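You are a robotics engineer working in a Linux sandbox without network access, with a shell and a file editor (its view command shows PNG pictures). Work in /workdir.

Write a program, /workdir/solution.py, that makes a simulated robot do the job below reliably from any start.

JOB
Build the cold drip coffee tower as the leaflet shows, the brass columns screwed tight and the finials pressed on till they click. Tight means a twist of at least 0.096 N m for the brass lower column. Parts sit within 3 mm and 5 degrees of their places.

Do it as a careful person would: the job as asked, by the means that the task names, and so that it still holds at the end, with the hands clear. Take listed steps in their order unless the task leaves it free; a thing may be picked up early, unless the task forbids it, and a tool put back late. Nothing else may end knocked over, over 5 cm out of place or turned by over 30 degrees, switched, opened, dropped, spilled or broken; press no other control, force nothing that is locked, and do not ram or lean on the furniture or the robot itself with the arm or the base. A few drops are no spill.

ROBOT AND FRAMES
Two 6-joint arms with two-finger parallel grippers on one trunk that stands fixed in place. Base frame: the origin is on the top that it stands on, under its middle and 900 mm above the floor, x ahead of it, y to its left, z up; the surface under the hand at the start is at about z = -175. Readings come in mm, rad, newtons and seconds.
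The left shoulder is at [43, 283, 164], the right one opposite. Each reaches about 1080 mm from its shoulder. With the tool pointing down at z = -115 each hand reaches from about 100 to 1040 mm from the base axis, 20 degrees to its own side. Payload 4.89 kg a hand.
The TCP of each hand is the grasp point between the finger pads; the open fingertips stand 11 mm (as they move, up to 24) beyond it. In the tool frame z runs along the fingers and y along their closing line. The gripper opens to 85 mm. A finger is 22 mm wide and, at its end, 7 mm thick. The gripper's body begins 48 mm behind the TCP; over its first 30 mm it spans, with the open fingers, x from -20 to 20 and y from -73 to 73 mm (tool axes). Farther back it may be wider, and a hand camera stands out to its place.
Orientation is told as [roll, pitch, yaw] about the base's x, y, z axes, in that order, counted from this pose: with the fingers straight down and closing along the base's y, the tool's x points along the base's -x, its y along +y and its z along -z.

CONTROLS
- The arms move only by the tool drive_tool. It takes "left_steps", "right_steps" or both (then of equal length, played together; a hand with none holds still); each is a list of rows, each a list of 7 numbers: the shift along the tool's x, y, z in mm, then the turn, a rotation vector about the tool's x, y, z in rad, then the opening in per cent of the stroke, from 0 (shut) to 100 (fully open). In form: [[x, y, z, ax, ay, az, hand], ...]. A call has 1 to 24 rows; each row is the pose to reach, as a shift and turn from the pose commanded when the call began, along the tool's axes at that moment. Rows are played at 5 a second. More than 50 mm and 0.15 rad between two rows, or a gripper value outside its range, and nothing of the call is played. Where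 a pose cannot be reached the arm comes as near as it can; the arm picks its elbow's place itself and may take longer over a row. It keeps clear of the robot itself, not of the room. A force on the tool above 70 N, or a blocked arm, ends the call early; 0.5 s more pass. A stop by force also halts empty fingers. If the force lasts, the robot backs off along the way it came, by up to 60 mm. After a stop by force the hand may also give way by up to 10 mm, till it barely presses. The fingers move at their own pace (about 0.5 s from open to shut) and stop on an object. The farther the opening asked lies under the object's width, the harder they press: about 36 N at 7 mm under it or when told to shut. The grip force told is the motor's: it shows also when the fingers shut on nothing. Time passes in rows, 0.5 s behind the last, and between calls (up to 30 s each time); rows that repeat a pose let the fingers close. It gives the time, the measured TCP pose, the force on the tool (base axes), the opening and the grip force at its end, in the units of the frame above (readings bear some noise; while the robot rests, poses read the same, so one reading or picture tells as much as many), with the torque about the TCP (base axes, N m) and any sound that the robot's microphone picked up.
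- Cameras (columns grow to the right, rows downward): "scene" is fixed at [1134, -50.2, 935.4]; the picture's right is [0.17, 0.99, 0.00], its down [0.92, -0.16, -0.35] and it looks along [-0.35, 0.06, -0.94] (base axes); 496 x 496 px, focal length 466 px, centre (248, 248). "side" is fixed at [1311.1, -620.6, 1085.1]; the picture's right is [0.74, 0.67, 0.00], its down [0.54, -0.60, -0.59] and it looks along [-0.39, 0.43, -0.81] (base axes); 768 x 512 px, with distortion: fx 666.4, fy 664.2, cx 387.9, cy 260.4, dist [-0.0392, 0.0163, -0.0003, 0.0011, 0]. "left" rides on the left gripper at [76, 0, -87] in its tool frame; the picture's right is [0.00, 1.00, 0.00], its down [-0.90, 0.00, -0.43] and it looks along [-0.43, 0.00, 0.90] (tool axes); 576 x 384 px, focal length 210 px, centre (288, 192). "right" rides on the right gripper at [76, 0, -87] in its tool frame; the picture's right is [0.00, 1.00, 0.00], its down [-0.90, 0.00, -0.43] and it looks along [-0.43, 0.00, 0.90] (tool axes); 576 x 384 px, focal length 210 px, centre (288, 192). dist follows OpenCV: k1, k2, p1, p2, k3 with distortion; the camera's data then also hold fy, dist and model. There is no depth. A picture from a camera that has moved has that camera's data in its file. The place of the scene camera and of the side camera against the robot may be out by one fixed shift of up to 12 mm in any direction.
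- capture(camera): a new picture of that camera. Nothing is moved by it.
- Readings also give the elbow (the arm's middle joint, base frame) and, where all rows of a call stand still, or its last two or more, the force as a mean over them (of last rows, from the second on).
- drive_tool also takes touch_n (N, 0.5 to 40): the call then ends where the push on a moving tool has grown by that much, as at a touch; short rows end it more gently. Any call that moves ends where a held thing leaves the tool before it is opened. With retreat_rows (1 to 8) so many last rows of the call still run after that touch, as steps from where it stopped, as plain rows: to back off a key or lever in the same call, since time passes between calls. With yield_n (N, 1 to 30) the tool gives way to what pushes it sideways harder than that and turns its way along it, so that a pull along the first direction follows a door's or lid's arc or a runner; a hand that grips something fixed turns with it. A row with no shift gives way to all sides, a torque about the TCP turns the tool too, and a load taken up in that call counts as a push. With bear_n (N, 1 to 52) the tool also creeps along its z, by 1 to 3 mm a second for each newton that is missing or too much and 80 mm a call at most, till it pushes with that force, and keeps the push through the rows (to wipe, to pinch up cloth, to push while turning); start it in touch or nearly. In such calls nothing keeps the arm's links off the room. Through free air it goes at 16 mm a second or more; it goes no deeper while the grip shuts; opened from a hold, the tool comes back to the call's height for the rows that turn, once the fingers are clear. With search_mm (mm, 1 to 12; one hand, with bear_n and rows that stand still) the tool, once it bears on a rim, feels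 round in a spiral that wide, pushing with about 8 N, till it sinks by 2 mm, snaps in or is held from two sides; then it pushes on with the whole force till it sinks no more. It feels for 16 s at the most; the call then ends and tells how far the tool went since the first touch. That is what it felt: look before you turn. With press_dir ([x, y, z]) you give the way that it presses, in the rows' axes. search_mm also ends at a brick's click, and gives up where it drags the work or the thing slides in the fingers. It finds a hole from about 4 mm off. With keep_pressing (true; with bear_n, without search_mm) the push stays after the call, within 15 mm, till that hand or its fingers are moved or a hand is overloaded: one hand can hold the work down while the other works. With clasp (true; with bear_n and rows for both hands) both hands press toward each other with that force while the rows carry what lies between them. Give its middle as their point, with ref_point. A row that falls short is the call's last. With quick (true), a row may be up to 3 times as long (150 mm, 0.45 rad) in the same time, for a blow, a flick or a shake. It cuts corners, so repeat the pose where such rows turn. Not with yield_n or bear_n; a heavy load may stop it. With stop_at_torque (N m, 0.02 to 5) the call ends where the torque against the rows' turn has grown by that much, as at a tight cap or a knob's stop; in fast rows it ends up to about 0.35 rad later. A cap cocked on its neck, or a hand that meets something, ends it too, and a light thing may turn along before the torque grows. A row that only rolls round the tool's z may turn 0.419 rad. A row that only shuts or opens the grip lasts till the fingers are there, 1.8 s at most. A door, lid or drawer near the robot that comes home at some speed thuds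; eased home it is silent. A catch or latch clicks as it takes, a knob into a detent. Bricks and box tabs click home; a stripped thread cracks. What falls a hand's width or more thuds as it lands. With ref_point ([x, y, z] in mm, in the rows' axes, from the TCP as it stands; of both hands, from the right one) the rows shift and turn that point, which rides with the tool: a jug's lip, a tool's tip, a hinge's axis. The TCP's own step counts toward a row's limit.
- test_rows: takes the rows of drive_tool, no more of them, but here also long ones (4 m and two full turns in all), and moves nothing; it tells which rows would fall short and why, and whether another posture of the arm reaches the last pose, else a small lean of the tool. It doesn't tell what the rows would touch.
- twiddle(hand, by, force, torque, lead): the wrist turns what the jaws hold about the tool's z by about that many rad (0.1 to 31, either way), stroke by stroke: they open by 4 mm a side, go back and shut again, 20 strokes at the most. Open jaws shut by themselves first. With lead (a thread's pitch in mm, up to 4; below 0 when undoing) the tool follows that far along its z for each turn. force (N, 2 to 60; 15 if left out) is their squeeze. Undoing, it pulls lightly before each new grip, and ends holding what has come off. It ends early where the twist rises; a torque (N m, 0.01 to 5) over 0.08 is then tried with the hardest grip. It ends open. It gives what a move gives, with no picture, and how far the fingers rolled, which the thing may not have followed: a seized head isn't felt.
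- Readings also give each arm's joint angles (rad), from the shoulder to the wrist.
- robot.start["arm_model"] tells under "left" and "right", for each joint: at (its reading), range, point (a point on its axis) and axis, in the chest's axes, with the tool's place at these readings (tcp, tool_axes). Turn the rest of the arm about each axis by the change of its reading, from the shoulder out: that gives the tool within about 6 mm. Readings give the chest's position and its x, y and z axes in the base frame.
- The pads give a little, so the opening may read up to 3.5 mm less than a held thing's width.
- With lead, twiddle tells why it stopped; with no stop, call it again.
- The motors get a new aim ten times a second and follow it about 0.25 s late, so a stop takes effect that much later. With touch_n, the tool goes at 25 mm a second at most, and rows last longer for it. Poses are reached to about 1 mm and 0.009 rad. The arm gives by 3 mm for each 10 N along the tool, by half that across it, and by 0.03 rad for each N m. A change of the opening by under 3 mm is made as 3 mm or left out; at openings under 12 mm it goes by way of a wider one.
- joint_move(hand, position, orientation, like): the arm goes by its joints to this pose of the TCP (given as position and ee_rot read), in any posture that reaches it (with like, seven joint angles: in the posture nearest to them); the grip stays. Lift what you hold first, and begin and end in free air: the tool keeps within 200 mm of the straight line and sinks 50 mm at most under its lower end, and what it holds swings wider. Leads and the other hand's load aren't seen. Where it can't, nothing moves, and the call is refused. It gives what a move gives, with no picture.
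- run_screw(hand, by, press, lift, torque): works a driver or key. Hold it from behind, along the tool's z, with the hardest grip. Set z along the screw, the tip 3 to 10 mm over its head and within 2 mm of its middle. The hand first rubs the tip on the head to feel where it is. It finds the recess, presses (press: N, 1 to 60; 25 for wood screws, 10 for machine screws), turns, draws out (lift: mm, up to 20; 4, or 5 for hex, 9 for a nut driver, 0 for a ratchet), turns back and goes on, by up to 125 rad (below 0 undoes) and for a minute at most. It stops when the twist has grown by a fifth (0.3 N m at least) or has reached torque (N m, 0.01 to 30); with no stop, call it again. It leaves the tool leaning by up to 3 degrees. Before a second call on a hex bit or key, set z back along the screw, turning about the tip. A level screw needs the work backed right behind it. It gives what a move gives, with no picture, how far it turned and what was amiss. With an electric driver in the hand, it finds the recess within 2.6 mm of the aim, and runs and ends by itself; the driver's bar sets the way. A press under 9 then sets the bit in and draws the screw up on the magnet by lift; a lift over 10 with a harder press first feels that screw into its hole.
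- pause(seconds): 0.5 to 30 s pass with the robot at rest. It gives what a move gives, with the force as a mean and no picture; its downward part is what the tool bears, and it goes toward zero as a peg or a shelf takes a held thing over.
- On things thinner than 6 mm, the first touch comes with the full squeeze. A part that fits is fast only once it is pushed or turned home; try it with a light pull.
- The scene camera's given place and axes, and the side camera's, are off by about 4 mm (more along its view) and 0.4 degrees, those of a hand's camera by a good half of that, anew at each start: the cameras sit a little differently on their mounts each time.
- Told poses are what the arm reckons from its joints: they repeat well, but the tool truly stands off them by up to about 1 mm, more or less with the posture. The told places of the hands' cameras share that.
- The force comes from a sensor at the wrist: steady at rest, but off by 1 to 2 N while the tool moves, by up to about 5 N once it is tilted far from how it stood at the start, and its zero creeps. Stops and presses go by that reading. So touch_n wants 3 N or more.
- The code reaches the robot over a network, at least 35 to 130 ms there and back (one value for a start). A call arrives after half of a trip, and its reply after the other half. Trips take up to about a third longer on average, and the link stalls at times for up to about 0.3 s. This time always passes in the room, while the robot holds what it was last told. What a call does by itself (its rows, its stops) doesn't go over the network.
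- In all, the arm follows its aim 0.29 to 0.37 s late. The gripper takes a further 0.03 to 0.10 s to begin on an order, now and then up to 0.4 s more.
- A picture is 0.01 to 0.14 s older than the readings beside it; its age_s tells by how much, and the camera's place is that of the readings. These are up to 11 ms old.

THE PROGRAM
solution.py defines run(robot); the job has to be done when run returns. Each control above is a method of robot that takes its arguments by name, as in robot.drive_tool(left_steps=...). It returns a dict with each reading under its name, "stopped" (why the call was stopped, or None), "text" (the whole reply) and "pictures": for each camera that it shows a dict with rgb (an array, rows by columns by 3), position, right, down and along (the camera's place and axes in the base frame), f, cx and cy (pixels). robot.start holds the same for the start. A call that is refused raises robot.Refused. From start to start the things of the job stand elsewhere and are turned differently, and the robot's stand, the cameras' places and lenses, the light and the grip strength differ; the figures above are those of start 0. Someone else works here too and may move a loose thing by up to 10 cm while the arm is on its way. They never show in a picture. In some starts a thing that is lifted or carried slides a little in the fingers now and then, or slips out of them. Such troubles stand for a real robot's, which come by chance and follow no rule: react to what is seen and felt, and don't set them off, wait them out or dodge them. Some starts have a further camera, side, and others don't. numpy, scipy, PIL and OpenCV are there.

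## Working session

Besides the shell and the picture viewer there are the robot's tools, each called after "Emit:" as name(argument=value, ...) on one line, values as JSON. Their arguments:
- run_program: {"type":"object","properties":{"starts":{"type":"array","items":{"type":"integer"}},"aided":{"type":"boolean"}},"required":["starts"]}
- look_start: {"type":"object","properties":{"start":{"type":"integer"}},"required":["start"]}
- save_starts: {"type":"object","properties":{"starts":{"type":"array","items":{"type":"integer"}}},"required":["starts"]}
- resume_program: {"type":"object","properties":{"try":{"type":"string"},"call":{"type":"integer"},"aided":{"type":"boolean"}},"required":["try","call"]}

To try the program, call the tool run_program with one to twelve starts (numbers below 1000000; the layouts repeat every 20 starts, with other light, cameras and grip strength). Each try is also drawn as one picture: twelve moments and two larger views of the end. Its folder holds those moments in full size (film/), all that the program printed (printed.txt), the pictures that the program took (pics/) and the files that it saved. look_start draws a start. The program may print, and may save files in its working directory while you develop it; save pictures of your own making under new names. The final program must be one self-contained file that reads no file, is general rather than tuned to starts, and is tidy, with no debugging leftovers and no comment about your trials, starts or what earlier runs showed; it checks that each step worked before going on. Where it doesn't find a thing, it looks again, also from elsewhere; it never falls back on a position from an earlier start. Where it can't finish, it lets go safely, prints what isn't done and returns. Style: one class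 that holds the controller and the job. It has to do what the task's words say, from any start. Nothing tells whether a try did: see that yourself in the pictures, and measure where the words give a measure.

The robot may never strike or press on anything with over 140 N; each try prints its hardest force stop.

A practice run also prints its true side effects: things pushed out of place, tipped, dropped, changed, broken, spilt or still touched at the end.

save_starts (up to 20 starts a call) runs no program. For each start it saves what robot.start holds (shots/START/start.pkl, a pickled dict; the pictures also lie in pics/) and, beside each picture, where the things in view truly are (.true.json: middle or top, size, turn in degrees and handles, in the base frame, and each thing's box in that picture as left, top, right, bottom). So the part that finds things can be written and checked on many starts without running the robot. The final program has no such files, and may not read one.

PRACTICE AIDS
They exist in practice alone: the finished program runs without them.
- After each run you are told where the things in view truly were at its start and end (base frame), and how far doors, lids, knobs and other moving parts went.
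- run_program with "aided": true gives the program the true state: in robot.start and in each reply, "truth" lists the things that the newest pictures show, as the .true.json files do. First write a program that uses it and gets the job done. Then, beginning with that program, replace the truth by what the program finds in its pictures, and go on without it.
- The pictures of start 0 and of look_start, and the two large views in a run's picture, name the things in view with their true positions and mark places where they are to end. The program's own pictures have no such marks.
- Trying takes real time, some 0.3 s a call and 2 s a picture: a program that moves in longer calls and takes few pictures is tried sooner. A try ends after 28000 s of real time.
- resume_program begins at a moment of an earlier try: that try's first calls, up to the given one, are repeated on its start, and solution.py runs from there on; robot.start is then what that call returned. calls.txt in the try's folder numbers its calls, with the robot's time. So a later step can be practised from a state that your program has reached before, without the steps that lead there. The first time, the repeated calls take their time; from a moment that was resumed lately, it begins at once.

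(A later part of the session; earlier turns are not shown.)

```bash
cd /workdir; sed -n 1,420p dev/p3_robot.py
```

```text
# ---------------------------------------------------------------- the job

LENS = np.array([75.7, 0.0, -87.4])
LENS_AXES = np.array([[0, 1, 0], [-0.90264, 0, -0.43039], [-0.43039, 0, 0.90264]])
LENS_BOX = ((52, -24, -110), (102, 24, -62))
STROKE = 85.0
SIDE = {"left": 1, "right": -1}
OTHER = {"left": "right", "right": "left"}
TWIST = 0.15
THREAD_PITCH = 1.1
TRUSTED = 0.55
SEATED = 5.5
NUDGES = ((0, 0), (0, 0), (1.5, 0), (-1.5, 0), (0, 1.5), (0, -1.5))


def handling(hand, width, depth, entry, release=10.0, offset=0.0):
    """width, depth: what the fingers span and how far under the part's top their tips go;
    entry: how high over its seat the part can first touch; release: how far the fingers open;
    offset: the grip's distance from the part's axis."""
    return Record(hand=hand, width=width, depth=depth, entry=entry, release=release, offset=offset)


HANDLING = {
    "brass column": handling("right", 17.6, 55, 12),
    "carafe": handling("left", 42, 10, 7),
    "funnel": handling("right", 47, 9, 9, release=8),
    "shelf": handling("left", 26, 9, 21, release=8, offset=28.0),
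    "cup": handling("left", 54, 22, 14),
    "filter": handling("right", 12, 12, 42, release=4),
    "spreader": handling("right", 14, 12, 7),
    "black column": handling("right", 17.6, 50, 14),
    "finial": handling("right", 18.6, 15, 10),
    "chamber": handling("left", 59, 22, 14),
    "valve": handling("left", 11.6, 14, 53, release=5),
    "lid": handling("right", 18, 12, 7),
}

# Each step: the part, the earlier steps that carry it (0 is the base), its height over their
# undersides, and which of the base's three studs it takes, if any.
LEAFLET = (
    [("brass column", [0], 20, k) for k in range(3)]
    + [("carafe", [0], 20, None), ("funnel", [4], 57, None), ("shelf", [1, 2, 3], 95, None),
       ("cup", [6], -5.5, None), ("filter", [7], 17.5, None), ("spreader", [7], 53, None)]
    + [("black column", [k], 103, None) for k in (1, 2, 3)]
    + [("shelf", [10, 11, 12], 80, None)]
    + [("finial", [k], 88, None) for k in (10, 11, 12)]
    + [("chamber", [13], -5.5, None), ("valve", [17], 17.5, None), ("lid", [17], 64, None)]
)


def tool_down(yaw, pitch=0.0):
    return spin(yaw) @ turn([0, pitch, 0]) @ TOOL_DOWN


def yaw_of(R):
    return heading(R @ TOOL_DOWN)


def at_height(p, z):
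    return np.array([p[0], p[1], z])


def top_of(item):
    return item.p[2] + item.shape.height


def clearance(p, R, opening, posts):
    """The least gap between a downward hand and upright posts, given as (x, y, radius, top)."""
    if not len(posts):
        return np.inf
    posts = np.array(posts)
    local = (posts[:, [0, 1, 3]] - p) @ R
    boxes = np.concatenate([finger_boxes(opening), [LENS_BOX]])[:, :, None]
    aside = np.maximum(np.maximum(boxes[:, 0] - local, local - boxes[:, 1])[..., :2], 0)
    return np.maximum(np.linalg.norm(aside, axis=2) - posts[:, 2],
                      4 * (local[:, 2] - boxes[:, 1, :, 2])).min()


def posts_of(items):
    """Upright posts (x, y, radius, top) that hold the things."""
    posts = []
    for item in items:
        for piece in item.shape.pieces:
            for r, z in piece.section[piece.section[:, 0] > 0]:
                x, y, top = item.p + item.R @ (piece.at + z * UP)
                posts.append((x, y, r, top))
    return posts


def cover_thing(view, item):
    for piece in item.shape.pieces:
        hull = np.vstack([ring(r, z, 16) for r, z in piece.section]) + piece.at
        cover(view, hull @ item.R.T + item.p)


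class TowerBuilder:
    """Drives the two arms and builds the tower."""

    def __init__(self, robot):
        self.robot = robot
        self.state = robot.start
        self.sounds = ""
        self.aim = {hand: self.pose(hand) for hand in SIDE}
        self.opening = {hand: STROKE for hand in SIDE}
        self.mount = {hand: np.zeros(6) for hand in SIDE}
        self.table_z = TABLE_Z
        self.loose = []
        self.tower = []
        self.rim = []
        self.held = None
        self.origin = None

    # ------------------------------------------------------------ moving

    def act(self, control, **arguments):
        self.state = control(**arguments)
        self.sounds += str(self.state.get("heard", ""))
        return self.state["stopped"]

    def pose(self, hand):
        R = Rotation.from_euler("xyz", self.state[hand + "_ee_rot"]).as_matrix() @ TOOL_DOWN
        return np.array(self.state[hand + "_position"], float), R

    def width(self, hand):
        return self.state[hand + "_gripper_width"]

    def push(self, hand):
        return self.state[hand + "_wrist_force"][2]

    def drive(self, hand, stops, opening=None, pace=45.0, hold=0, **options):
        """Moves through poses (p, R) in straight lines. Returns why it stopped early, or None."""
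        if opening is not None:
            self.opening[hand] = float(np.clip(opening, 0, STROKE))
        path, (p0, R0) = [], self.aim[hand]
        for p, R in stops:
            swing = Rotation.from_matrix(R0.T @ R).as_rotvec()
            n = int(np.ceil(max(1, np.linalg.norm(p - p0) / pace, np.linalg.norm(swing) / 0.145)))
            path += [(p0 + (p - p0) * k / n, R0 @ turn(swing * k / n)) for k in range(1, n + 1)]
            p0, R0 = p, R
        path += path[-1:] * hold
        while path:
            part, path = path[:24], path[24:]
            p0, R0 = self.aim[hand]
            rows = [[*((p - p0) @ R0).tolist(), *Rotation.from_matrix(R0.T @ R).as_rotvec().tolist(),
                     100 * self.opening[hand] / STROKE] for p, R in part]
            stop = self.act(self.robot.drive_tool, **{hand + "_steps": rows}, **options)
            if not stop and np.linalg.norm(self.pose(hand)[0] - part[-1][0]) > 25:
                stop = "out of reach"
            self.aim[hand] = self.pose(hand) if stop else part[-1]
            if stop:
                return stop
        return None

    def rise(self, hand, height, **options):
        p, R = self.aim[hand]
        return self.drive(hand, [(at_height(p, height), R)], **options)

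    def grip(self, hand, opening):
        self.drive(hand, [self.aim[hand]], opening)

    def travel(self, hand, p, R, over, **options):
        """Goes to a pose by way of the height over, turning the wrist through its middle."""
        start, start_R = self.aim[hand]
        level = max(over, min(start[2], p[2]))
        first, last = (at_height(q, max(q[2], level)) for q in (start, p))
        halfway = (yaw_of(start_R) + yaw_of(R)) / 2
        stops = [(first, start_R)] if first[2] > start[2] + 1 else []
        if abs(yaw_of(start_R) - halfway) > 1.2:
            stops.append(((first + last) / 2, tool_down(halfway)))
        stops.append((last, R))
        if last[2] > p[2]:
            stops.append((p, R))
        return self.drive(hand, stops, **options)

    def press(self, hand, force, floor):
        """Pushes straight down in short steps, making up for the arm's give, until it bears
        the force, is down to the floor or has heard a click. Then it lets the push go."""
        (anchor, upright), rest = self.pose(hand), self.push(hand)
        for _ in range(20):
            (here, R), (p, aimed) = self.pose(hand), self.aim[hand]
            print("     press", (here - anchor).round(1), (p - anchor).round(1), np.round(self.state[hand + "_ee_rot"], 3), self.state[hand + "_wrist_force"], self.sounds)  # DBG
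            if self.push(hand) - rest > force or here[2] < floor or "click" in self.sounds:
                break
            if self.drive(hand, [(p + at_height(anchor - here, -2.5), upright @ R.T @ aimed)], hold=1):
                break
        unloaded = self.pose(hand)[0][2] + 0.3
        self.drive(hand, [(at_height(anchor, unloaded), upright)], pace=5, hold=1)

    def skyline(self):
        """The height of the tallest thing on the table."""
        return max([self.table_z + 125] + [top_of(item) for item in self.tower])

    def park(self, hand):
        p = np.array([660.0, SIDE[hand] * 430.0, 120.0])
        if np.linalg.norm(self.aim[hand][0] - p) > 5:
            self.travel(hand, p, tool_down(0), self.skyline() + 50)

    # ------------------------------------------------------------ seeing

    def look(self, hand):
        """A picture by the hand's camera, with the gripper covered and the tool's pose."""
        view = make_view(self.robot.capture(camera=hand)["pictures"][hand], self.mount[hand])
        view.R = view.told_axes.T @ LENS_AXES
        view.p = view.told_eye - view.R @ LENS
        self.aim[hand] = view.p, view.R
        for low, high in finger_boxes(self.width(hand)):
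            cover(view, grid(*zip(low, high)) @ view.R.T + view.p)
        return view

    def look_from(self, hand, eye, yaw=0.0, pitch=0.0):
        R = tool_down(yaw, pitch)
        p = eye - R @ LENS
        self.travel(hand, p, R, min(self.skyline() + 40, max(p[2], self.aim[hand][0][2])),
                    opening=STROKE, hold=1)
        return self.look(hand)

    def lookouts(self, hand):
        """Camera places from which to search the table, the hand's own side first."""
        height = max(self.table_z + 340, self.skyline() + 150)
        return [np.array([x, SIDE[hand] * y, height])
                for x, y in ((660, 310), (720, 400), (660, 60), (560, 450), (780, 200), (500, 250))]

    def find_base(self, hand):
        for eye in self.lookouts(hand)[2:] + self.lookouts(hand)[:2]:
            view = self.look_from(hand, eye)
            found = detect(view, "base", self.table_z, eye + [50, 0, 0], 240, 3)
            if found and found[0].trust > TRUSTED:
                return found[0], view
        raise RuntimeError("the base is not to be seen")

    def calibrate(self, hand):
        """Finds the base, and from several views of it how the hand's camera sits."""
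        side = SIDE[hand]
        for _ in range(3):
            base, view = self.find_base(hand)
            views = [view]
            for yaw, pitch, back, height in ((-1.1 * side, 0, 25, 185), (0, 0.3, 65, 200),
                                             (0, -0.5, 120, 190), (1.1 * side, 0, 25, 185)):
                views.append(self.look_from(hand, base.p - back * radial(yaw) + height * UP, yaw, pitch))
            base = track(views[-1], base)

            def scene(x):
                item = moved(base, x[6:9], spin(x[9]))
                return [(remounted(view, x[:6]), item) for view in views]

            spread = [2.5] * 3 + [0.005] * 3 + [5, 5, 0.7 if self.tower else 3, 0.05]
            x, share = solve(scene, spread, reaches=(6, 4, 3, 2, 1.5, 1.5))
            print(hand, "calibrated", x.round(4), share)  # DBG
            if share > 0.75:
                self.mount[hand] = x[:6]
                if not self.tower:
                    self.table_z = base.p[2] + x[8]
                self.tower = [scene(x)[0][1]]
                self.tower[0].p[2] = self.table_z
                return
        raise RuntimeError("the base could not be measured")

    def wanted(self, hand):
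        """How many things of each kind the hand has still to fetch."""
        kinds = [step[0] for step in LEAFLET[len(self.tower) - 1:] if HANDLING[step[0]].hand == hand]
        return {kind: kinds.count(kind) for kind in kinds}

    def forget(self, hand):
        self.loose = [item for item in self.loose if HANDLING[item.kind].hand != hand]

    def survey(self, hand, eye):
        """Looks for all that the hand has still to fetch, and notes where it stands."""
        view = self.look_from(hand, eye)
        for item in self.tower:
            cover_thing(view, item)
        wanted, seen = self.wanted(hand), []
        found = [item for kind, count in wanted.items()
                 for item in detect(view, kind, self.table_z, eye + [50, 0, 0], 230, count + 3)]
        for item in sorted(found, key=lambda item: -item.trust - item.shape.height / 1000):
            if item.trust > 0.45 and wanted[item.kind]:
                item = rated(view, item)
                if item.trust > 0.45:
                    wanted[item.kind] -= 1
                    seen.append(item)
                    cover_thing(view, item)
        self.forget(hand)
        self.loose += seen
        print("survey", hand, [(i.kind, i.p[:2].round(1).tolist(), round(float(i.trust), 2)) for i in seen])  # DBG
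        if hand == "right":
            self.note_rim(view)

    def note_rim(self, view):
        """Notes the rim of the green tray, which stands in the way of low grips."""
        green = cv2.inRange(view.hsv, (62, 0.12, 0.3), (140, 0.55, 1))
        blobs, _ = cv2.findContours(green, cv2.RETR_EXTERNAL, cv2.CHAIN_APPROX_NONE)
        self.rim = []
        if blobs:
            uv = cv2.convexHull(max(blobs, key=cv2.contourArea))[:, 0]
            rays = np.column_stack([(uv - view.centre) / view.f, np.ones(len(uv))]) @ view.axes
            top = self.table_z + 14
            corners = view.eye + rays * (top - view.eye[2]) / rays[:, 2:]
            for a, b in zip(corners, np.roll(corners, 1, axis=0)):
                if np.linalg.norm(a - b) > 1:
                    self.rim += [(x, y, 7.0, top) for x, y, _ in line(a, b)[0]]

    def find(self, hand, kind):
        """A loose thing of this kind, the one nearest to the base."""
        for eye in [None] + self.lookouts(hand):
            if eye is not None:
                self.survey(hand, eye)
            known = [item for item in self.loose if item.kind == kind]
            if known:
                return min(known, key=lambda item: np.linalg.norm(item.p - self.tower[0].p))
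        raise RuntimeError(f"no {kind} is to be seen")

    def follow_tower(self, view):
        """Moves the whole known tower to where the view shows it. Returns whether it does."""
        whole = merged(self.tower, view.eye)
        seen, share = follow(view, whole, 5)
        print("  tower", (seen.p - whole.p).round(1), round(heading(seen.R), 3), round(share, 2))  # DBG
        if share > 0.45:
            self.tower = [moved(item, seen.p - whole.p, seen.R, whole.p) for item in self.tower]
        return share > 0.45

    def follow_part(self, view, k):
        """Measures anew where a part of the tower stands. Returns whether it was seen."""
        item, share = follow(view, self.tower[k], 2, without(self.tower, self.tower[k]))
        print("  part", item.kind, item.p.round(1), (item.p - self.tower[k].p)[:2].round(1), round(heading(item.R), 3), round(share, 2))  # DBG
        if share > 0.45:
            self.tower[k] = item
        return share > 0.45

    def measure_held(self, view, sliding):
        """Measures how the held part lies in the tool's frame: just after the grip its height
        is known, later on it may have slid along the pads."""
        x, y, z = view.R.T
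        before = moved(self.held, view.p, view.R, np.zeros(3))
        none = np.zeros(3)
        if sliding:
            shifts = grid(np.arange(-1, 1.1, 1.0), [0.0], np.arange(-4, 14.1, 1.0))
            freedoms = [(*0.5 * x, *none), (*4 * z, *none)]
        else:
            shifts = grid(np.arange(-3, 3.1, 1.0), [0.0], [0.0])
            freedoms = [(*2 * x, *none)]
        freedoms += [(*0.3 * y, *none), (*none, *(0.03 if sliding else 0.005) * y)]
        if before.shape.period:
            freedoms += [(*none, *0.03 * z), (*none, *0.005 * x)]
        item, share = settle(view, before, freedoms)
        far, far_share = settle(view, best_shift(view, before, shifts @ view.R.T)[0], freedoms)
        if far_share > share + 0.1:
            item, share = far, far_share
        change = apart(view, before, item)
        cover_thing(view, item)
        held = moved(item, -view.p @ view.R, view.R.T, np.zeros(3))
        print("  held", held.p.round(1), "was", self.held.p.round(1), "tilt", np.degrees(Rotation.from_matrix(held.R @ self.held.R.T).as_rotvec()).round(1), round(share, 2), "px", round(change, 2))  # DBG
        if share > 0.5 and (change > 1.0 or not sliding):
            self.held = held

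    # ------------------------------------------------------------ taking a part

    def holds(self, hand):
        return self.width(hand) > HANDLING[self.held.kind].width - 4

    def grasps(self, item):
        """Tool poses (p, R) that grip the thing from above."""
        how = HANDLING[item.kind]
        top = item.p + (item.shape.height - how.depth + finger_reach(how.width)) * UP
        if not how.offset:
            return [(top, tool_down(yaw)) for yaw in np.radians(np.arange(-90, 90, 5))]
        gaps = heading(item.R) + THIRD * (np.arange(3) + 0.5)
        return [(top + how.offset * radial(gap), tool_down(wrap(gap + np.pi / 2, np.pi))) for gap in gaps]

    def best_grasp(self, item, opening, posts, yaw=0.0):
        def merit(grasp):
            return min(clearance(*grasp, opening, posts), 10.0) - 2 * abs(yaw_of(grasp[1]) - yaw)

        return max(self.grasps(item), key=merit)

    def pick(self, hand, kind):
        """Takes a part and lifts it a little. Returns whether the hand holds it."""
        how = HANDLING[kind]
        opening = how.width + 15
        item = self.find(hand, kind)
        self.loose = without(self.loose, item)
        posts = posts_of(self.loose + self.tower) + self.rim
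        p, R = self.best_grasp(item, opening, posts)
        near = [top for x, y, r, top in posts if np.hypot(x - p[0], y - p[1]) < r + 75]
        hover = max(near + [top_of(item) + 12]) + 15 + finger_reach(opening)
        self.travel(hand, at_height(p, hover), R, self.skyline() + 45, opening=opening, hold=1)
        item = track(self.look(hand), item, others=self.loose)
        print("pick", kind, item.p.round(1), round(float(item.trust), 2), "yaw", round(yaw_of(R), 2), "clear", round(clearance(p, R, opening, posts), 1))  # DBG
        if item.trust < TRUSTED:
            return False
        p, R = self.best_grasp(item, opening, posts, yaw_of(R))
        if (self.drive(hand, [(at_height(p, hover), R), (p + (how.depth + 6) * UP, R)], pace=30)
                or self.drive(hand, [(p, R)], pace=5, touch_n=5)):
            self.rise(hand, hover)
            return False
        self.grip(hand, 0)
        print("  width", self.width(hand))  # DBG
        if abs(self.width(hand) - how.width) < 4:
            view = self.look(hand)
            self.origin = view.p, view.R
            self.held = moved(item, -view.p @ view.R, view.R.T, np.zeros(3))
            self.held.p[1] = np.round(self.held.p[1] / how.offset) * how.offset if how.offset else 0.0
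            self.measure_held(view, sliding=False)
            if not self.rise(hand, p[2] + 20, pace=10) and self.holds(hand):
                return True
        self.held = None
        self.grip(hand, opening)
        self.rise(hand, max(hover, self.aim[hand][0][2]))
        return False

    # ------------------------------------------------------------ putting it in place

    def seat(self, step):
        """The part of a step as it is to stand."""
        kind, carriers, height, stud = step
        under = [self.tower[k] for k in carriers]
        p = np.mean([item.p for item in under], axis=0) + height * UP
        if len(under) == 3:
            bearings = np.array([np.arctan2(*(item.p - p)[1::-1]) for item in under])
            return thing(kind, p, spin(np.angle(np.exp(3j * bearings).sum()) / 3))
        return thing(kind, p if stud is None else p + under[0].R @ column_places()[stud])
```

```bash
cd /workdir; sed -n 421,900p dev/p3_robot.py; cat dev/devfoot.py dev/mk.sh dev/mock.py dev/off.py
```

```text
    def placing_pose(self, seat, yaw):
        """The tool pose, near this yaw, that brings the held part to its seat."""
        R = tool_down(yaw)
        if seat.shape.period:
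            R = spin(wrap(heading(seat.R) - heading(R @ self.held.R), seat.shape.period)) @ R
        return seat.p - R @ self.held.p, R

    def carry(self, hand, step):
        """Brings the held part to hover over its seat. Returns whether it is still held."""
        how, seat = HANDLING[step[0]], self.seat(step)
        posts = posts_of([item for k, item in enumerate(self.tower) if k not in step[1]])

        def merit(pose):
            return min(clearance(*pose, how.width + how.release, posts), 12.0) - 2 * abs(yaw_of(pose[1]))

        p, R = max((self.placing_pose(seat, yaw) for yaw in np.radians(np.arange(-60, 61, 5))), key=merit)
        hang = p[2] - seat.p[2]
        hover = max(max(map(top_of, self.tower)) + 15, seat.p[2] + how.entry + 40) + hang
        stop = self.travel(hand, at_height(p, hover), R, self.skyline() + 20 + hang, pace=35, hold=1)
        print("place", step[0], stop, self.width(hand), "yaw", round(yaw_of(R), 2), "clear", round(clearance(p, R, how.width + how.release, posts), 1))  # DBG
        return self.holds(hand)

    def lower(self, hand, step, nudge):
        """Lowers the hovering part onto its seat. Returns how high over it the part stays."""
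        how, (here, R) = HANDLING[step[0]], self.aim[hand]
        p, R = self.placing_pose(self.seat(step), yaw_of(R))
        p = p + R[:, :2] @ nudge
        stop = self.drive(hand, [(at_height(p, here[2]), R), (p + (how.entry + 6) * UP, R)], pace=30)
        if not stop and how.entry > 25:
            stop = self.drive(hand, [(p + 14 * UP, R)], pace=4, touch_n=4)
        if not stop:
            stop = self.drive(hand, [(p - 8 * UP, R)], pace=2, touch_n=4)
        gap = self.pose(hand)[0][2] - p[2]
        print("  touch", bool(stop), (self.pose(hand)[0] - p).round(1), self.state[hand + "_wrist_force"])  # DBG
        if self.holds(hand) and step[0] not in ("brass column", "finial") and 2 < gap < how.entry - 2:
            self.sounds = ""
            self.press(hand, 10, p[2] + 0.5)
            gap = self.pose(hand)[0][2] - p[2]
        if gap < 7:
            self.drive(hand, [(p + (gap + 0.2) * UP, R)])
        return gap

    def screw(self, hand, gap):
        """Screws the held column down and tight. Returns whether it is both."""
        floor = self.pose(hand)[0][2] - gap
        for _ in range(4):
            stop = self.act(self.robot.twiddle, hand=hand, by=25, force=20, torque=TWIST, lead=THREAD_PITCH)
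            self.aim[hand], self.opening[hand] = self.pose(hand), self.width(hand)
            print("  twiddle", self.state["fingers rolled"], stop, round(self.pose(hand)[0][2] - floor, 1))  # DBG
            if stop:
                return "torque asked" in stop and self.pose(hand)[0][2] < floor + 2
        return False

    def fasten(self, hand, kind, gap):
        """Makes fast a part that touches down this high over its seat. Returns whether it sits."""
        if kind == "brass column":
            return gap < 7 and self.screw(hand, gap)
        return gap < SEATED

    def snap_on(self, hand, finial):
        """Presses on a finial with the shut fingertips. Returns whether it clicked."""
        p, R = finial.p + (finial.shape.height + finger_reach(0)) * UP, self.aim[hand][1]
        self.drive(hand, [(p + 10 * UP, R)])
        self.grip(hand, 0)
        self.sounds = ""
        self.drive(hand, [(p - 3 * UP, R)], pace=2.5, touch_n=4)
        print("  top", (self.pose(hand)[0] - p).round(1))  # DBG
        self.press(hand, 55, p[2] - 4)
        print("  top", (self.pose(hand)[0] - p).round(1))  # DBG
        return "click" in self.sounds

    def place(self, hand, step):
        """Sets the held part in its place and lets go of it. Returns whether it sits there."""
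        kind, carriers = step[:2]
        for nudge in NUDGES:
            if not self.carry(hand, step):
                return False
            view = self.look(hand)
            self.measure_held(view, sliding=True)
            self.follow_tower(view)
            for k in carriers:
                self.follow_part(view, k)
            hover = view.p[2]
            gap = self.lower(hand, step, nudge)
            if self.holds(hand) and self.fasten(hand, kind, gap):
                break
            self.rise(hand, hover, pace=15)
        else:
            raise RuntimeError(f"the {kind} does not go into its place")
        how, seat = HANDLING[kind], self.seat(step)
        self.grip(hand, how.width + how.release)
        print("  open", self.width(hand))  # DBG
        self.held = None
        clear = max(map(top_of, self.tower + [seat])) + 8 + finger_reach(how.width)
        self.rise(hand, clear, pace=10)
        if kind == "finial" and not self.snap_on(hand, seat):
            print("NO CLICK")  # DBG
        self.rise(hand, clear + 25, opening=STROKE, hold=1)
        view = self.look(hand)
        self.tower.append(seat)
        self.follow_tower(view)
        self.follow_part(view, len(self.tower) - 1)
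        return True

    def fit(self, step):
        """Does one step of the leaflet, beginning anew where the part is missed or lost."""
        hand = HANDLING[step[0]].hand
        self.park(OTHER[hand])
        for _ in range(6):
            if self.pick(hand, step[0]) and self.place(hand, step):
                return
            self.held = None
            self.forget(hand)
        raise RuntimeError(f"the {step[0]} could not be brought to its place")

    def build(self):
        for hand in ("right", "left") if not self.tower else ():
            self.park(OTHER[hand])
            self.calibrate(hand)
        for step in LEAFLET[len(self.tower) - 1:]:
            self.fit(step)
        for hand in SIDE:
            self.park(hand)


def run(robot):
    TowerBuilder(robot).build()


# ================================================================ development harness
import pickle as _pk, time as _tm, traceback as _tb, sys as _sys
class _Proxy:
    def __init__(s, r):
        s._r = r; s.start = r.start; s.Refused = r.Refused; s.n = _N0; s.log = []; s.truth = {}
    def __getattr__(s, name):
        f = getattr(s._r, name)
        def call(**kw):
            r = f(**kw); s.n += 1
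            s.log.append((s.n, name, kw, r))
            extra = [l for l in r['text'].split('\n') if not l.startswith(('left', 'right', 'chest', 't:', 'fingers rolled', 'strokes')) and name != 'capture' and 'changed by as much' not in l]
            if extra: print('      #%d' % s.n, name, [e[:130] for e in extra])
            if name == 'capture': print('      pic #%d' % s.n)
            return r
        return call
def run(robot):
    px = _Proxy(robot); b = TowerBuilder(px); t0 = _tm.time(); c0 = _tm.process_time()
    if _RESUME:
        vars(b).update(_pk.load(open(_RESUME, 'rb')))
        for t in b.loose + b.tower: t.shape = SHAPES[t.kind]
    old = b.fit
    def fit(*a, **k):
        st = {k: v for k, v in vars(b).items() if k not in ('robot', 'fit', 'state')}
        _pk.dump(st, open('state%d.pkl' % px.n, 'wb'))
        print('--- step', len(b.tower), 'call', px.n, 't', b.state['t'], 'real %.0f cpu %.0f' % (_tm.time() - t0, _tm.process_time() - c0))
        if _STOP and len(b.tower) > _STOP: raise SystemError('dev stop')
        return old(*a, **k)
    b.fit = fit
    try:
        b.build()
    except Exception:
        _tb.print_exc(file=_sys.stdout)
    print('--- end call', px.n, 'real %.0f' % (_tm.time() - t0), _tm.ctime(t0), _tm.ctime())
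    _pk.dump((robot.start, px.log), open('log.pkl', 'wb'))
#!/bin/bash
# mk.sh [final | dev | resume RUN CALL]   (env STOP=n stops after step n)
cd /workdir/dev
cat p1_shapes.py p2_vision.py p3_robot.py > ../solution.py
case "$1" in
 final) sed -i '/# DBG$/d' ../solution.py;;
 dev) printf "\n_N0 = 0\n_RESUME = None\n_STOP = ${STOP:-0}\n" >> ../solution.py; cat devfoot.py >> ../solution.py;;
 resume) printf "\n_N0 = $3\n_RESUME = '/workdir/runs/$2/state$3.pkl'\n_STOP = ${STOP:-0}\n" >> ../solution.py; cat devfoot.py >> ../solution.py;;
esac
python3 -c "import ast;ast.parse(open('../solution.py').read())"
"""crash test: a fake robot that follows rows and shows the nearest logged picture"""
import sys,os,pickle,numpy as np
run_=sys.argv[1]
os.makedirs('/tmp/mock',exist_ok=True); os.chdir('/tmp/mock')
exec(open('/workdir/solution.py').read())
st,log=pickle.load(open(f'/workdir/runs/{run_}/log.pkl','rb'))
class Fake:
    class Refused(Exception): pass
    def __init__(s):
        s.start=st; s.S={k:v for k,v in st.items() if k not in('pictures','truth','arm_model')}; s.last=0
        s.P={h:(np.array(st[h+'_position']),TOOL_DOWN.copy()) for h in SIDE}
    def rep(s,**e):
        for h in SIDE:
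            s.S[h+'_position']=s.P[h][0].tolist(); s.S[h+'_ee_rot']=Rotation.from_matrix(s.P[h][1]@TOOL_DOWN).as_euler('xyz').tolist()
        return {**s.S,'stopped':None,'text':'t:',**e}
    def drive_tool(s,**kw):
        for h in SIDE:
            if h+'_steps' in kw:
                r=np.array(kw[h+'_steps'][-1]); p,R=s.P[h]; s.P[h]=(p+R@r[:3],R@turn(r[3:6]))
                w=r[6]*.85
                if w==0: w=s.S[h+'_gripper_width']-(15 if s.shut!=h else 0); s.shut=h
                else: s.shut=None
                s.S[h+'_gripper_width']=w
        return s.rep(heard='click')
    shut=None
    def twiddle(s,**kw): return s.rep(**{'stopped':'torque asked','fingers rolled':18})
    def pause(s,**kw): return s.rep()
    def capture(s,camera):
        eye=s.P[camera][0]+s.P[camera][1]@LENS
        c=[(np.linalg.norm(np.array(r['pictures'][camera]['position'])-eye)+30*np.linalg.norm(np.array(r['pictures'][camera]['right'])-s.P[camera][1][:,1])+0.5*abs(n-s.last),n,r) for n,name,kw,r in log if name=='capture' and kw['camera']==camera]
        _,s.last,r=min(c,key=lambda t:t[0])
        v=make_view(r['pictures'][camera]); R=v.told_axes.T@LENS_AXES; s.P[camera]=(v.told_eye-R@LENS,R)
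        return r
SEATED=99
TowerBuilder.fasten0=TowerBuilder.fasten
TowerBuilder.fasten=lambda b,*a:[b.fasten0(*a),True][1]
TRUSTED=0.0
run(Fake())
"""offline helpers"""
import pickle, numpy as np, cv2, sys
sys.path.insert(0,'/workdir')
src=''.join(open('/workdir/dev/'+f).read() for f in ('p1_shapes.py','p2_vision.py','p3_robot.py'))
exec(src)
from view import mont
def load(run):
    st,log=pickle.load(open(f'/workdir/runs/{run}/log.pkl','rb'))
    return st,{n:(name,kw,r) for n,name,kw,r in log}
def getview(L,n,mount):
    hand=L[n][1]['camera']; pic=L[n][2]['pictures'][hand]
    v=make_view(pic,mount); v.R=v.told_axes.T@LENS_AXES; v.p=v.told_eye-v.R@LENS; v.rgb=pic['rgb']
    m=n
    while hand+'_gripper_width' not in L[m][2]: m-=1
    for low,high in finger_boxes(L[m][2][hand+'_gripper_width']): cover(v,grid(*zip(low,high))@v.R.T+v.p)
    return v
def overlay(v,items,others=(),s=5,half=(75,60),centre=None,cols=((0,255,0),(255,0,255),(0,255,255),(255,0,0))):
    im=cv2.resize(v.rgb[...,::-1].copy(),None,fx=s,fy=s,interpolation=cv2.INTER_CUBIC)
    for k,it in enumerate(items):
        P,T=outline(it,v.eye,[o for o in others if o is not it]); uv=project(v,P); fr=pixels(v.free,uv)>0
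        for (a,b),f in zip(uv,fr):
            if f: cv2.circle(im,(int((a+.5)*s),int((b+.5)*s)),1,cols[k%len(cols)],-1)
    c=project(v,items[0].p+items[0].R@(items[0].shape.height/2*UP)) if centre is None else centre
    x0=int(np.clip(c[0]-half[0],0,576-2*half[0]))*s; y0=int(np.clip(c[1]-half[1],0,384-2*half[1]))*s
    return im[y0:y0+2*half[1]*s,x0:x0+2*half[0]*s]
```

```bash
cd /workdir; for s in 3 5 6 7 8 9 10 11 12 14; do echo "=== $s"; grep -E "survey|^pick|left the|NO CLICK|Traceback|thud" runs/010_start$s/printed.txt | awk '{ if ($1=="pick") {printf "%s %s | ", $2, $(NF-4)} else print substr($0,1,100)}' | cut -c1-400; echo; done 2>&1 | head -120; cat runs/010_start4/printed.txt | head -60
```

```text
=== 3
survey right [('brass column', [605.1, -424.3], 0.91), ('black column', [675.3, -254.5], 0.91), ('br
brass 0.81 | brass 0.82 | brass 0.86 | survey left [('carafe', [650.0, 346.2], 0.94), ('shelf', [667.4, 204.7], 0.95), ('shelf', [820.9, 30
carafe 0.82 | funnel 0.93 | shelf 0.86 | cup 0.82 | filter 0.79 | spreader 0.8 | black 0.92 | black 0.92 | black 0.93 | shelf 0.83 | finial 0.85 | NO CLICK
finial 0.83 | NO CLICK
finial 0.83 | NO CLICK
chamber 0.82 | valve 0.85 | lid 0.75 | 

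=== 5
survey right [('brass column', [609.2, -430.4], 0.92), ('brass column', [606.5, -345.5], 0.88), ('bl
brass 0.84 | brass 0.88 | brass 0.85 | survey left [('shelf', [632.8, 195.5], 0.96), ('shelf', [787.1, 291.5], 0.95), ('cup', [690.2, 330.6
carafe 0.7 | funnel 0.94 | shelf 0.96 | cup 0.9 | filter 0.68 | spreader 0.84 | black 0.94 | black 0.96 | black 0.38 | survey right [('black column', [678.8, -427.8], 0.9), ('finial', [751.5, -360.4], 0.83), ('lid', [81
black 0.95 | shelf 0.96 | finial 0.9 | NO CLICK
finial 0.76 | NO CLICK
finial 0.89 | NO CLICK
chamber 0.61 | valve 0.87 | lid 0.81 | 

=== 6
survey right [('brass column', [605.8, -424.8], 0.92), ('brass column', [605.7, -339.7], 0.86), ('br
brass 0.8 | brass 0.8 | brass 0.85 | survey left [('shelf', [647.4, 206.4], 0.94), ('shelf', [791.9, 315.9], 0.91), ('carafe', [617.8, 34
carafe 0.63 | funnel 0.94 | shelf 0.93 | cup 0.79 | filter 0.7 | spreader 0.81 | black 0.92 | black 0.91 | black 0.93 | shelf 0.91 | finial 0.83 | NO CLICK
finial 0.81 | NO CLICK
finial 0.81 | NO CLICK
chamber 0.83 | valve 0.77 | lid 0.76 | 

=== 7
survey right [('brass column', [605.7, -425.8], 0.91), ('black column', [675.2, -255.9], 0.92), ('br
brass 0.83 | brass 0.82 | brass 0.83 | survey left [('carafe', [632.6, 342.8], 0.91), ('shelf', [663.0, 203.0], 0.96), ('chamber', [778.0, 
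carafe 0.72 | funnel 0.89 | shelf 0.95 | cup 0.87 | filter 0.83 | spreader 0.76 | black 0.91 | black 0.92 | black 0.92 | shelf 0.95 | finial 0.88 | NO CLICK
finial 0.85 | NO CLICK
finial 0.81 | NO CLICK
chamber 0.88 | valve 0.85 | lid 0.75 | 

=== 8
survey right [('brass column', [609.6, -483.5], 0.93), ('black column', [672.9, -311.0], 0.94), ('br
brass 0.8 | brass 0.86 | brass 0.84 | survey left [('carafe', [620.6, 285.8], 0.91), ('shelf', [656.1, 147.9], 0.95), ('chamber', [771.7, 
carafe 0.81 | funnel 0.94 | shelf 0.82 | cup 0.78 | filter 0.73 | spreader 0.75 | black 0.94 | black 0.94 | black 0.95 | shelf 0.83 | finial 0.88 | NO CLICK
finial 0.83 | NO CLICK
finial 0.87 |       #317 drive_tool ['stopped in row 3 (right hand): the held thing left the tool; the commanded p
survey right [('finial', [659.8, -448.2], 0.84), ('lid', [817.6, -305.6], 0.82)]
finial 0.85 | NO CLICK
chamber 0.8 | valve 0.83 | lid 0.0 | survey right [('lid', [735.0, -317.6], 0.81)]
lid 0.82 | 

=== 9
survey right [('brass column', [603.8, -475.6], 0.92), ('black column', [673.8, -390.8], 0.9), ('bra
brass 0.8 | brass 0.86 | brass 0.85 | survey left [('shelf', [677.5, 138.3], 0.93), ('shelf', [811.6, 260.8], 0.88), ('chamber', [794.8, 1
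carafe 0.67 | funnel 0.94 | shelf 0.92 | cup 0.8 | filter 0.73 | spreader 0.79 | black 0.91 | black 0.93 | black 0.92 | shelf 0.94 | finial 0.89 | NO CLICK
finial 0.88 | NO CLICK
survey right [('lid', [818.1, -305.1], 0.79), ('finial', [683.5, -508.2], 0.79)]
finial 0.87 | NO CLICK
chamber 0.82 | valve 0.74 | lid 0.73 | 

=== 10
survey right [('brass column', [605.4, -424.0], 0.91), ('brass column', [605.7, -254.1], 0.87), ('bl
brass 0.77 | brass 0.8 | brass 0.79 | survey left [('shelf', [660.3, 186.1], 0.96), ('carafe', [623.3, 324.4], 0.91), ('shelf', [799.5, 30
carafe 0.68 | funnel 0.88 | shelf 0.95 | cup 0.86 | filter 0.83 | spreader 0.77 | black 0.9 | black 0.86 | black 0.92 | shelf 0.95 | finial 0.84 | NO CLICK
finial 0.82 | NO CLICK
finial 0.79 | NO CLICK
chamber 0.8 | valve 0.86 | lid 0.72 | 

=== 11
survey right [('brass column', [604.2, -474.4], 0.91), ('black column', [674.1, -389.5], 0.91), ('br
brass 0.85 | brass 0.86 | brass 0.83 | survey left [('shelf', [638.1, 138.9], 0.97), ('carafe', [617.1, 280.4], 0.89), ('chamber', [751.1, 
carafe 0.67 | funnel 0.95 | shelf 0.94 | cup 0.82 | filter 0.79 | spreader 0.8 | black 0.92 | black 0.94 | black 0.94 | shelf 0.95 | finial 0.88 | NO CLICK
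finial 0.85 | NO CLICK
finial 0.87 | NO CLICK
chamber 0.89 | valve 0.84 | lid 0.77 | 

=== 12
survey right [('brass column', [605.1, -424.9], 0.94), ('brass column', [605.0, -254.9], 0.87), ('fu
brass 0.79 | brass 0.81 | brass 0.72 | survey left [('shelf', [631.7, 192.8], 0.94), ('valve', [810.8, 130.1], 0.89), ('shelf', [793.3, 275
carafe 0.8 | funnel 0.93 | shelf 0.84 | cup 0.8 | filter 0.76 | spreader 0.8 | black 0.92 | black 0.94 | black 0.94 | shelf 0.9 | finial 0.89 | NO CLICK
finial 0.83 | NO CLICK
finial 0.82 | NO CLICK
chamber 0.81 | valve 0.86 | lid 0.77 | 

=== 14
survey right [('black column', [675.1, -204.7], 0.87), ('black column', [675.0, -374.6], 0.85), ('br
brass 0.78 | brass 0.75 | brass 0.79 | survey left [('shelf', [663.9, 249.5], 0.96), ('shelf', [816.8, 347.7], 0.95), ('carafe', [644.9, 39
carafe 0.74 | funnel 0.94 | shelf 0.93 | cup 0.87 | filter 0.83 | spreader 0.79 | black 0.9 | black 0.89 | black 0.89 | shelf 0.95 | finial 0.84 | NO CLICK
finial 0.81 | NO CLICK
finial 0.79 | NO CLICK
chamber 0.86 | valve 0.81 | lid 0.81 | 

      pic #3
      pic #5
      pic #7
      pic #9
      pic #11
right calibrated [-1.4275e+00 -3.8973e+00  7.2836e+00  1.8300e-02  1.0000e-03 -2.0400e-02
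 -1.3264e+00 -2.4185e+00 -2.6149e+00 -5.9000e-03] 0.6128560993425858
      pic #13
      pic #15
      pic #17
      pic #19
      pic #21
right calibrated [-1.5704e+00 -3.1618e+00  5.7693e+00  1.7900e-02 -4.0000e-04 -1.8800e-02
 -3.3740e-01 -3.0844e+00 -1.4367e+00 -2.0300e-02] 0.5881924198250729
      pic #23
      pic #25
      pic #27
      pic #29
      pic #31
right calibrated [-2.0017e+00 -2.6035e+00  5.6828e+00  1.5500e-02 -2.8000e-03 -1.7600e-02
 -6.1300e-01 -3.2349e+00 -1.1117e+00 -2.1000e-02] 0.6010248901903368
Traceback (most recent call last):
  File "solution.py", line 1045, in run
    b.build()
    ~~~~~~~^^
  File "solution.py", line 1001, in build
    self.calibrate(hand)
    ~~~~~~~~~~~~~~^^^^^^
  File "solution.py", line 718, in calibrate
    raise RuntimeError("the base could not be measured")
RuntimeError: the base could not be measured
--- end call 31 real 95 Fri Jan  1 20:50:20 2027 Fri Jan  1 20:51:55 2027
```

```bash
cd /workdir; for s in 3 5 6 7 8 9 10 11 12 14; do echo "=== $s"; grep -E "held" runs/010_start$s/printed.txt | awk '{px=$NF; sh=$(NF-2); if (px>0.8 || sh<0.55) print}' ; grep -c "^place" runs/010_start$s/printed.txt; done
```

```text
=== 3
  held [  0.1 -27.4  22.7] was [ -0.4 -28.   22.7] tilt [-0.8  0.2  0.1] 0.82 px 1.62
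  held [  0.2 -27.4  23.3] was [  0.2 -28.   23.3] tilt [-0.7  0.2 -0. ] 0.86 px 1.15
  held [ 0.4  0.1 29.4] was [-0.2  0.  29.4] tilt [-0.  -0.1 -0. ] 0.91 px 0.81
20
=== 5
  held [-0.   0.2 77. ] was [ 0.2  0.  77. ] tilt [ 0.  -0.8  0. ] 0.9 px 1.19
  held [  0.  -27.5  23.2] was [  0.2 -28.   23.2] tilt [-0.   0.1 -0. ] 0.95 px 0.95
  held [ -0.2 -27.6  23. ] was [  0.2 -28.   23. ] tilt [ 0.  -0.1  0.3] 0.94 px 1.38
19
=== 6
  held [-0.4  0.5 84.7] was [-0.9  0.  84.7] tilt [-0.  -0.1 -0. ] 0.71 px 1.24
  held [-0.4  0.5 85.4] was [-0.6  0.  85.4] tilt [ 0. -0.  0.] 0.73 px 1.04
  held [-0.  27.5 23.3] was [ 0.2 28.  23.3] tilt [-0.1  0.1  0.2] 0.9 px 0.92
19
=== 7
  held [ 0.3 -0.  77.4] was [ 0.1  0.  77.4] tilt [-0.  -0.7  0. ] 0.82 px 1.48
  held [ 0.6 -0.  79.9] was [ 0.3 -0.  77.4] tilt [ 0.  -0.4 -0. ] 0.99 px 3.51
  held [-0.2 27.7 23.1] was [-0.3 28.  23.1] tilt [ 0.2  0.3 -0.2] 0.97 px 0.84
  held [-0.2 27.5 23.2] was [-0.5 28.  23.2] tilt [ 0.3  0.4 -0.1] 0.94 px 1.09
  held [ 0.6 -0.  28.3] was [ 0.5 -0.  29.7] tilt [-0.  -0.6 -0. ] 0.94 px 1.02
  held [ 0.9  0.1 26.8] was [ 0.8  0.1 28.9] tilt [-0.  -0.8  0. ] 0.94 px 1.69
19
=== 8
  held [-0.1 27.2 22.4] was [-0.4 28.  22.4] tilt [ 0.7  0.3 -0.3] 0.81 px 2.0
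  held [ 0.3 -0.1 57.6] was [-0.1  0.  57.6] tilt [ 0. -0.  0.] 0.79 px 0.82
  held [-0.  27.2 22.7] was [ 0.  28.  22.7] tilt [ 0.6  0.3 -0.2] 0.82 px 1.83
      #317 drive_tool ['stopped in row 3 (right hand): the held thing left the tool; the commanded pose is now the measured one']
19
=== 9
  held [ 1.   0.4 75.1] was [ 0.6  0.3 77.1] tilt [-0.  -0.6 -0. ] 0.92 px 1.12
  held [-0.1 27.7 23.3] was [ 0.3 28.  23.3] tilt [-0.   0.1  0.1] 0.92 px 0.91
  held [-0.  27.7 27. ] was [-0.1 27.8 23.3] tilt [0.1 0.2 0.1] 0.73 px 4.32
  held [-2.5 -0.1 31.5] was [ 0.5  0.  31.5] tilt [-0.   0.1  0. ] 0.81 px 4.06
  held [-1.5 -0.  35.9] was [-2.5 -0.1 31.5] tilt [-0.  0.  0.] 0.84 px 5.78
19
=== 10
  held [-0.5 -0.1 85.3] was [-1.1  0.  85.3] tilt [ 0.  -0.2  0. ] 0.89 px 1.31
  held [ 0.4 -0.2 76.8] was [ 0.1  0.  76.8] tilt [-0.  -0.5 -0. ] 0.75 px 1.38
  held [ 0.9  0.2 32.5] was [ 0.4  0.  32.5] tilt [-0. -0. -0.] 0.93 px 0.85
  held [-0.2 27.5 22.7] was [-0.4 28.  22.7] tilt [-0.1  0.  -0.4] 0.97 px 1.16
  held [-0.2 27.5 23.1] was [ 0.3 28.  23.1] tilt [-0.1  0.   0.1] 0.94 px 1.19
  held [ 0.2  0.2 29.7] was [-0.6  0.  29.7] tilt [ 0.  -0.1 -0. ] 0.82 px 1.08
19
=== 11
  held [ 0.3 -0.1 77.1] was [-0.   0.  77.1] tilt [-0.  -0.5  0. ] 0.75 px 1.42
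  held [  0.1 -27.6  23. ] was [  0.3 -28.   23. ] tilt [-0.  -0.  -0.5] 0.92 px 0.87
  held [  0.1 -27.6  23.5] was [  0.7 -28.   23.5] tilt [-0.1 -0.  -0.4] 0.95 px 1.24
  held [-0.4 -0.2 31.4] was [ 0.3  0.  31.4] tilt [ 0.  0. -0.] 0.88 px 0.91
19
=== 12
  held [-0.1 -0.5 85.1] was [-0.5  0.  85.1] tilt [ 0. -0. -0.] 0.73 px 1.07
  held [-0.1 -0.1 85.1] was [-0.6  0.  85.1] tilt [ 0.  -0.1  0. ] 0.78 px 0.86
  held [ -0.  -27.4  23.2] was [  0.8 -28.   23.2] tilt [-0.4  0.5 -0.5] 0.9 px 1.95
  held [ -0.2 -27.5  23.2] was [ -0.2 -28.   23.2] tilt [-0.5  0.4  0.3] 0.89 px 1.47
19
=== 14
  held [ 0.2  0.2 76.8] was [ 0.3  0.  76.8] tilt [ 0.  -0.8 -0. ] 0.91 px 1.37
  held [  0.1 -27.4  23. ] was [  0.4 -28.   23. ] tilt [-0.3  0.3 -0.2] 0.94 px 1.27
  held [  0.3 -27.3  23.6] was [  0.5 -28.   23.6] tilt [-0.3  0.3 -0.2] 0.94 px 1.31
  held [ 0.1  0.2 27.1] was [ 0.1  0.1 29.9] tilt [ 0.  -0.1 -0. ] 0.91 px 2.96
19
```

```bash
cd /workdir; echo START8; awk '/--- step 16/,/--- step 17/' runs/010_start8/printed.txt | cut -c1-200; echo START9;  awk '/--- step 15/,/--- step 17/' runs/010_start9/printed.txt | cut -c1-200
```

```text
START8
--- step 16 call 310 t 700.7 real 1293 cpu 19
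      pic #312
pick finial [ 664.5 -447.6 -170. ] 0.87 yaw 0.0 clear 43.8
  width 18.7
      pic #316
  held [-0.1  0.  29.2] was [-0.3  0.  29.2] tilt [-0.  0.  0.] 0.91 px 0.24
      #317 drive_tool ['stopped in row 3 (right hand): the held thing left the tool; the commanded pose is now the measured one']
      pic #321
survey right [('finial', [659.8, -448.2], 0.84), ('lid', [817.6, -305.6], 0.82)]
      pic #323
pick finial [ 659.9 -447.9 -170. ] 0.85 yaw 0.0 clear 43.8
  width 18.7
      pic #327
  held [ 0.4 -0.  29.6] was [ 0.4  0.  29.6] tilt [-0. -0.  0.] 0.88 px 0.06
place finial None 18.7 yaw 0.0 clear 24.1
      pic #330
  held [ 0.5 -0.  29.2] was [ 0.4 -0.  29.6] tilt [-0.  -0.4  0. ] 0.91 px 0.11
  tower [ 0.1 -0.2  0. ] -0.001 0.83
  part black column [ 678.9 -160.5  -51. ] [-0.   0.1] -0.001 0.8
  touch True [-0.1 -0.3  1.4] [-0.4, 0.5, 0.5]
  open 28.8
  top [0.4 0.1 0.7]
     press [0. 0. 0.] [0. 0. 0.] [ 0.005 -0.003 -0.001] [-0.3, 0.1, 0.8] 
     press [-0.2  0.  -0.2] [ 0.   0.  -2.5] [ 0.005 -0.005 -0.003] [-0.3, -0.2, 5.8] 
     press [ 0.1  0.  -0.3] [ 0.2  0.  -5. ] [ 0.006 -0.007 -0.002] [-0.6, 0.4, 10.1] 
     press [ 0.1  0.  -0.4] [ 0.1  0.  -7.5] [ 0.003 -0.002 -0.002] [-0.2, 0.5, 13.8] 
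      #342 drive_tool ['heard: snap']
     press [ 0.6 -0.1 -1.2] [ -0.   0. -10.] [ 0.003 -0.002 -0.002] [-1.5, 0.6, 18.6] snap
     press [ 0.3  0.2 -1.2] [ -0.6   0.1 -12.5] [ 0.007 -0.002  0.005] [-1.2, -0.5, 22.8] snap
     press [ 0.6 -0.1 -1.2] [ -0.9  -0.1 -15. ] [ 0.007 -0.007 -0.002] [-1.4, -0.2, 28.4] snap
     press [ 0.3  0.2 -1.3] [ -1.5  -0.  -17.5] [ 0.005 -0.007 -0.002] [-1.0, -0.2, 32.4] snap
     press [ 0.8  0.  -1.3] [ -1.8  -0.2 -20. ] [ 0.009 -0.002 -0.002] [-1.6, -0.3, 38.8] snap
     press [ 0.9  0.4 -1.4] [ -2.6  -0.2 -22.5] [-0.002 -0.004 -0.002] [-1.8, -0.9, 43.2] snap
     press [ 0.3  0.1 -1.4] [ -3.5  -0.6 -25. ] [ 0.009 -0.007 -0.002] [-1.3, -0.3, 46.4] snap
  top [ 0.1 -0.1 -0.9]
NO CLICK
      pic #352
  tower [0.1 0.2 0. ] 0.001 0.8
  part finial [ 679.2 -160.6   37. ] [ 0.1 -0.3] 0.001 0.9
--- step 17 call 352 t 755.0 real 1443 cpu 21
START9
--- step 15 call 292 t 668.4 real 1191 cpu 15
      pic #294
pick finial [ 635.7 -330.  -171. ] 0.88 yaw 0.0 clear 35.3
  width 18.9
      pic #298
  held [-0.  -0.  29.4] was [ 0.1  0.  29.4] tilt [ 0.  -0.1 -0. ] 0.97 px 0.13
place finial None 18.9 yaw 0.0 clear 23.3
      pic #301
  held [ 0.2 -0.1 28.8] was [-0.  -0.  29.4] tilt [-0.  -0.8 -0. ] 0.94 px 0.22
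  tower [-0.9  0.7  0. ] -0.006 0.61
  part black column [683.5 -31.5 -52. ] [-0.1  0.3] 0.011 0.66
  touch True [1.2 0.2 1.3] [-0.1, -0.2, 0.8]
  open 28.5
  top [-0.4 -0.   0.4]
     press [0. 0. 0.] [0. 0. 0.] [-0.005 -0.003 -0.002] [-0.5, 0.5, 1.7] 
     press [ 0.2  0.1 -0.1] [ 0.   0.  -2.5] [-0.005 -0.003 -0.002] [-0.3, -0.2, 5.2] 
     press [ 0.1  0.1 -0.3] [-0.2 -0.1 -5. ] [-0.003 -0.007 -0.002] [-0.4, -0.1, 10.8] 
      #312 drive_tool ['heard: snap']
     press [ 0.3  0.3 -1.2] [-0.3 -0.2 -7.5] [-0.005 -0.003 -0.002] [-0.5, 0.2, 13.5] snap
     press [ 0.8  0.  -1.5] [ -0.6  -0.5 -10. ] [-0.002 -0.005 -0.002] [-1.7, 0.8, 19.0] snap
     press [ 0.4  0.2 -1.6] [ -1.4  -0.5 -12.5] [-0.003 -0.007 -0.002] [-1.3, 0.6, 22.9] snap
     press [ 0.1  0.3 -1.6] [ -1.8  -0.7 -15. ] [-0.003 -0.002 -0.002] [-0.3, -0.2, 27.7] snap
     press [ 0.3 -0.1 -1.6] [ -1.9  -1.  -17.5] [-0.002 -0.004 -0.002] [-0.9, 0.6, 31.5] snap
     press [ 0.6  0.6 -1.6] [ -2.2  -0.9 -20. ] [-0.009 -0.005 -0.002] [-1.8, -0.3, 37.1] snap
     press [ 0.4  0.1 -1.7] [ -2.8  -1.5 -22.5] [-0.007 -0.007 -0.002] [-1.6, 0.4, 41.0] snap
     press [ 0.4 -0.1 -1.7] [ -3.2  -1.6 -25. ] [-0.005 -0.004 -0.002] [-1.4, 1.2, 46.4] snap
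  top [ 0.  -0.  -1.4]
NO CLICK
      pic #323
  tower [ 0.1 -0.2  0. ] -0.009 0.61
  part finial [684.2 -31.5  36. ] [ 0.2 -0. ] -0.009 0.88
--- step 16 call 323 t 708.3 real 1329 cpu 16
      pic #325
survey right [('lid', [818.1, -305.1], 0.79), ('finial', [683.5, -508.2], 0.79)]
      pic #327
pick finial [ 683.6 -508.4 -171. ] 0.87 yaw 0.0 clear -4.5
  width 19.2
      pic #331
  held [-2.5 -0.1 31.5] was [ 0.5  0.  31.5] tilt [-0.   0.1  0. ] 0.81 px 4.06
place finial None 18.9 yaw 0.0 clear 31.5
      pic #334
  held [-1.5 -0.  35.9] was [-2.5 -0.1 31.5] tilt [-0.  0.  0.] 0.84 px 5.78
  tower [-0.6  0.2  0. ] -0.006 0.71
  part black column [ 667.3 -135.2  -52. ] [-0.4 -1.9] -0.006 0.7
  touch True [2.1 0.1 2.3] [0.5, 0.5, 1.4]
  open 28.5
  top [-0.3  0.3  0.3]
     press [0. 0. 0.] [0. 0. 0.] [ 0.003 -0.003  0.004] [-0.1, 0.3, 0.9] 
     press [-0.1  0.  -0.2] [ 0.   0.  -2.5] [ 0.003 -0.005  0.004] [-0.4, -0.4, 6.5] 
     press [ 0.3  0.  -0.2] [ 0.1  0.  -5. ] [ 0.003 -0.003  0.004] [-0.7, 0.0, 10.3] 
     press [ 0.5  0.  -0.3] [-0.2  0.  -7.5] [ 0.002 -0.005  0.004] [-1.4, -0.4, 14.5] 
     press [ 0.3 -0.2 -0.5] [ -0.7   0.  -10. ] [ 0.004 -0.009  0.004] [-1.1, -0.1, 20.6] 
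     press [ 0.5 -0.2 -0.5] [ -1.    0.2 -12.5] [ 0.    -0.004  0.003] [-1.7, 0.3, 24.7] 
      #348 drive_tool ['heard: snap']
     press [ 0.1  0.1 -1.5] [ -1.5   0.4 -15. ] [ 0.    -0.005  0.003] [-1.7, -0.6, 28.7] snap
     press [ 0.6  0.2 -1.5] [ -1.6   0.3 -17.5] [ 0.005 -0.001  0.003] [-1.9, -0.8, 32.9] snap
     press [ 0.2  0.  -1.6] [ -2.2   0.1 -20. ] [ 0.005 -0.007  0.003] [-2.1, -1.0, 38.7] snap
     press [ 0.8  0.4 -1.4] [ -2.4   0.1 -22.5] [ 0.005 -0.007  0.003] [-2.4, -1.8, 43.0] snap
     press [ 0.1 -0.1 -1.6] [ -3.2  -0.3 -25. ] [ 0.002 -0.009  0.003] [-1.3, -0.6, 46.4] snap
  top [ 0.1  0.6 -1.3]
NO CLICK
      pic #356
  tower [ 0.1 -0.3  0. ] -0.003 0.71
  part finial [ 671.6 -134.9   36. ] [4.3 0.5] -0.003 0.79
--- step 17 call 356 t 750.9 real 1465 cpu 18
```

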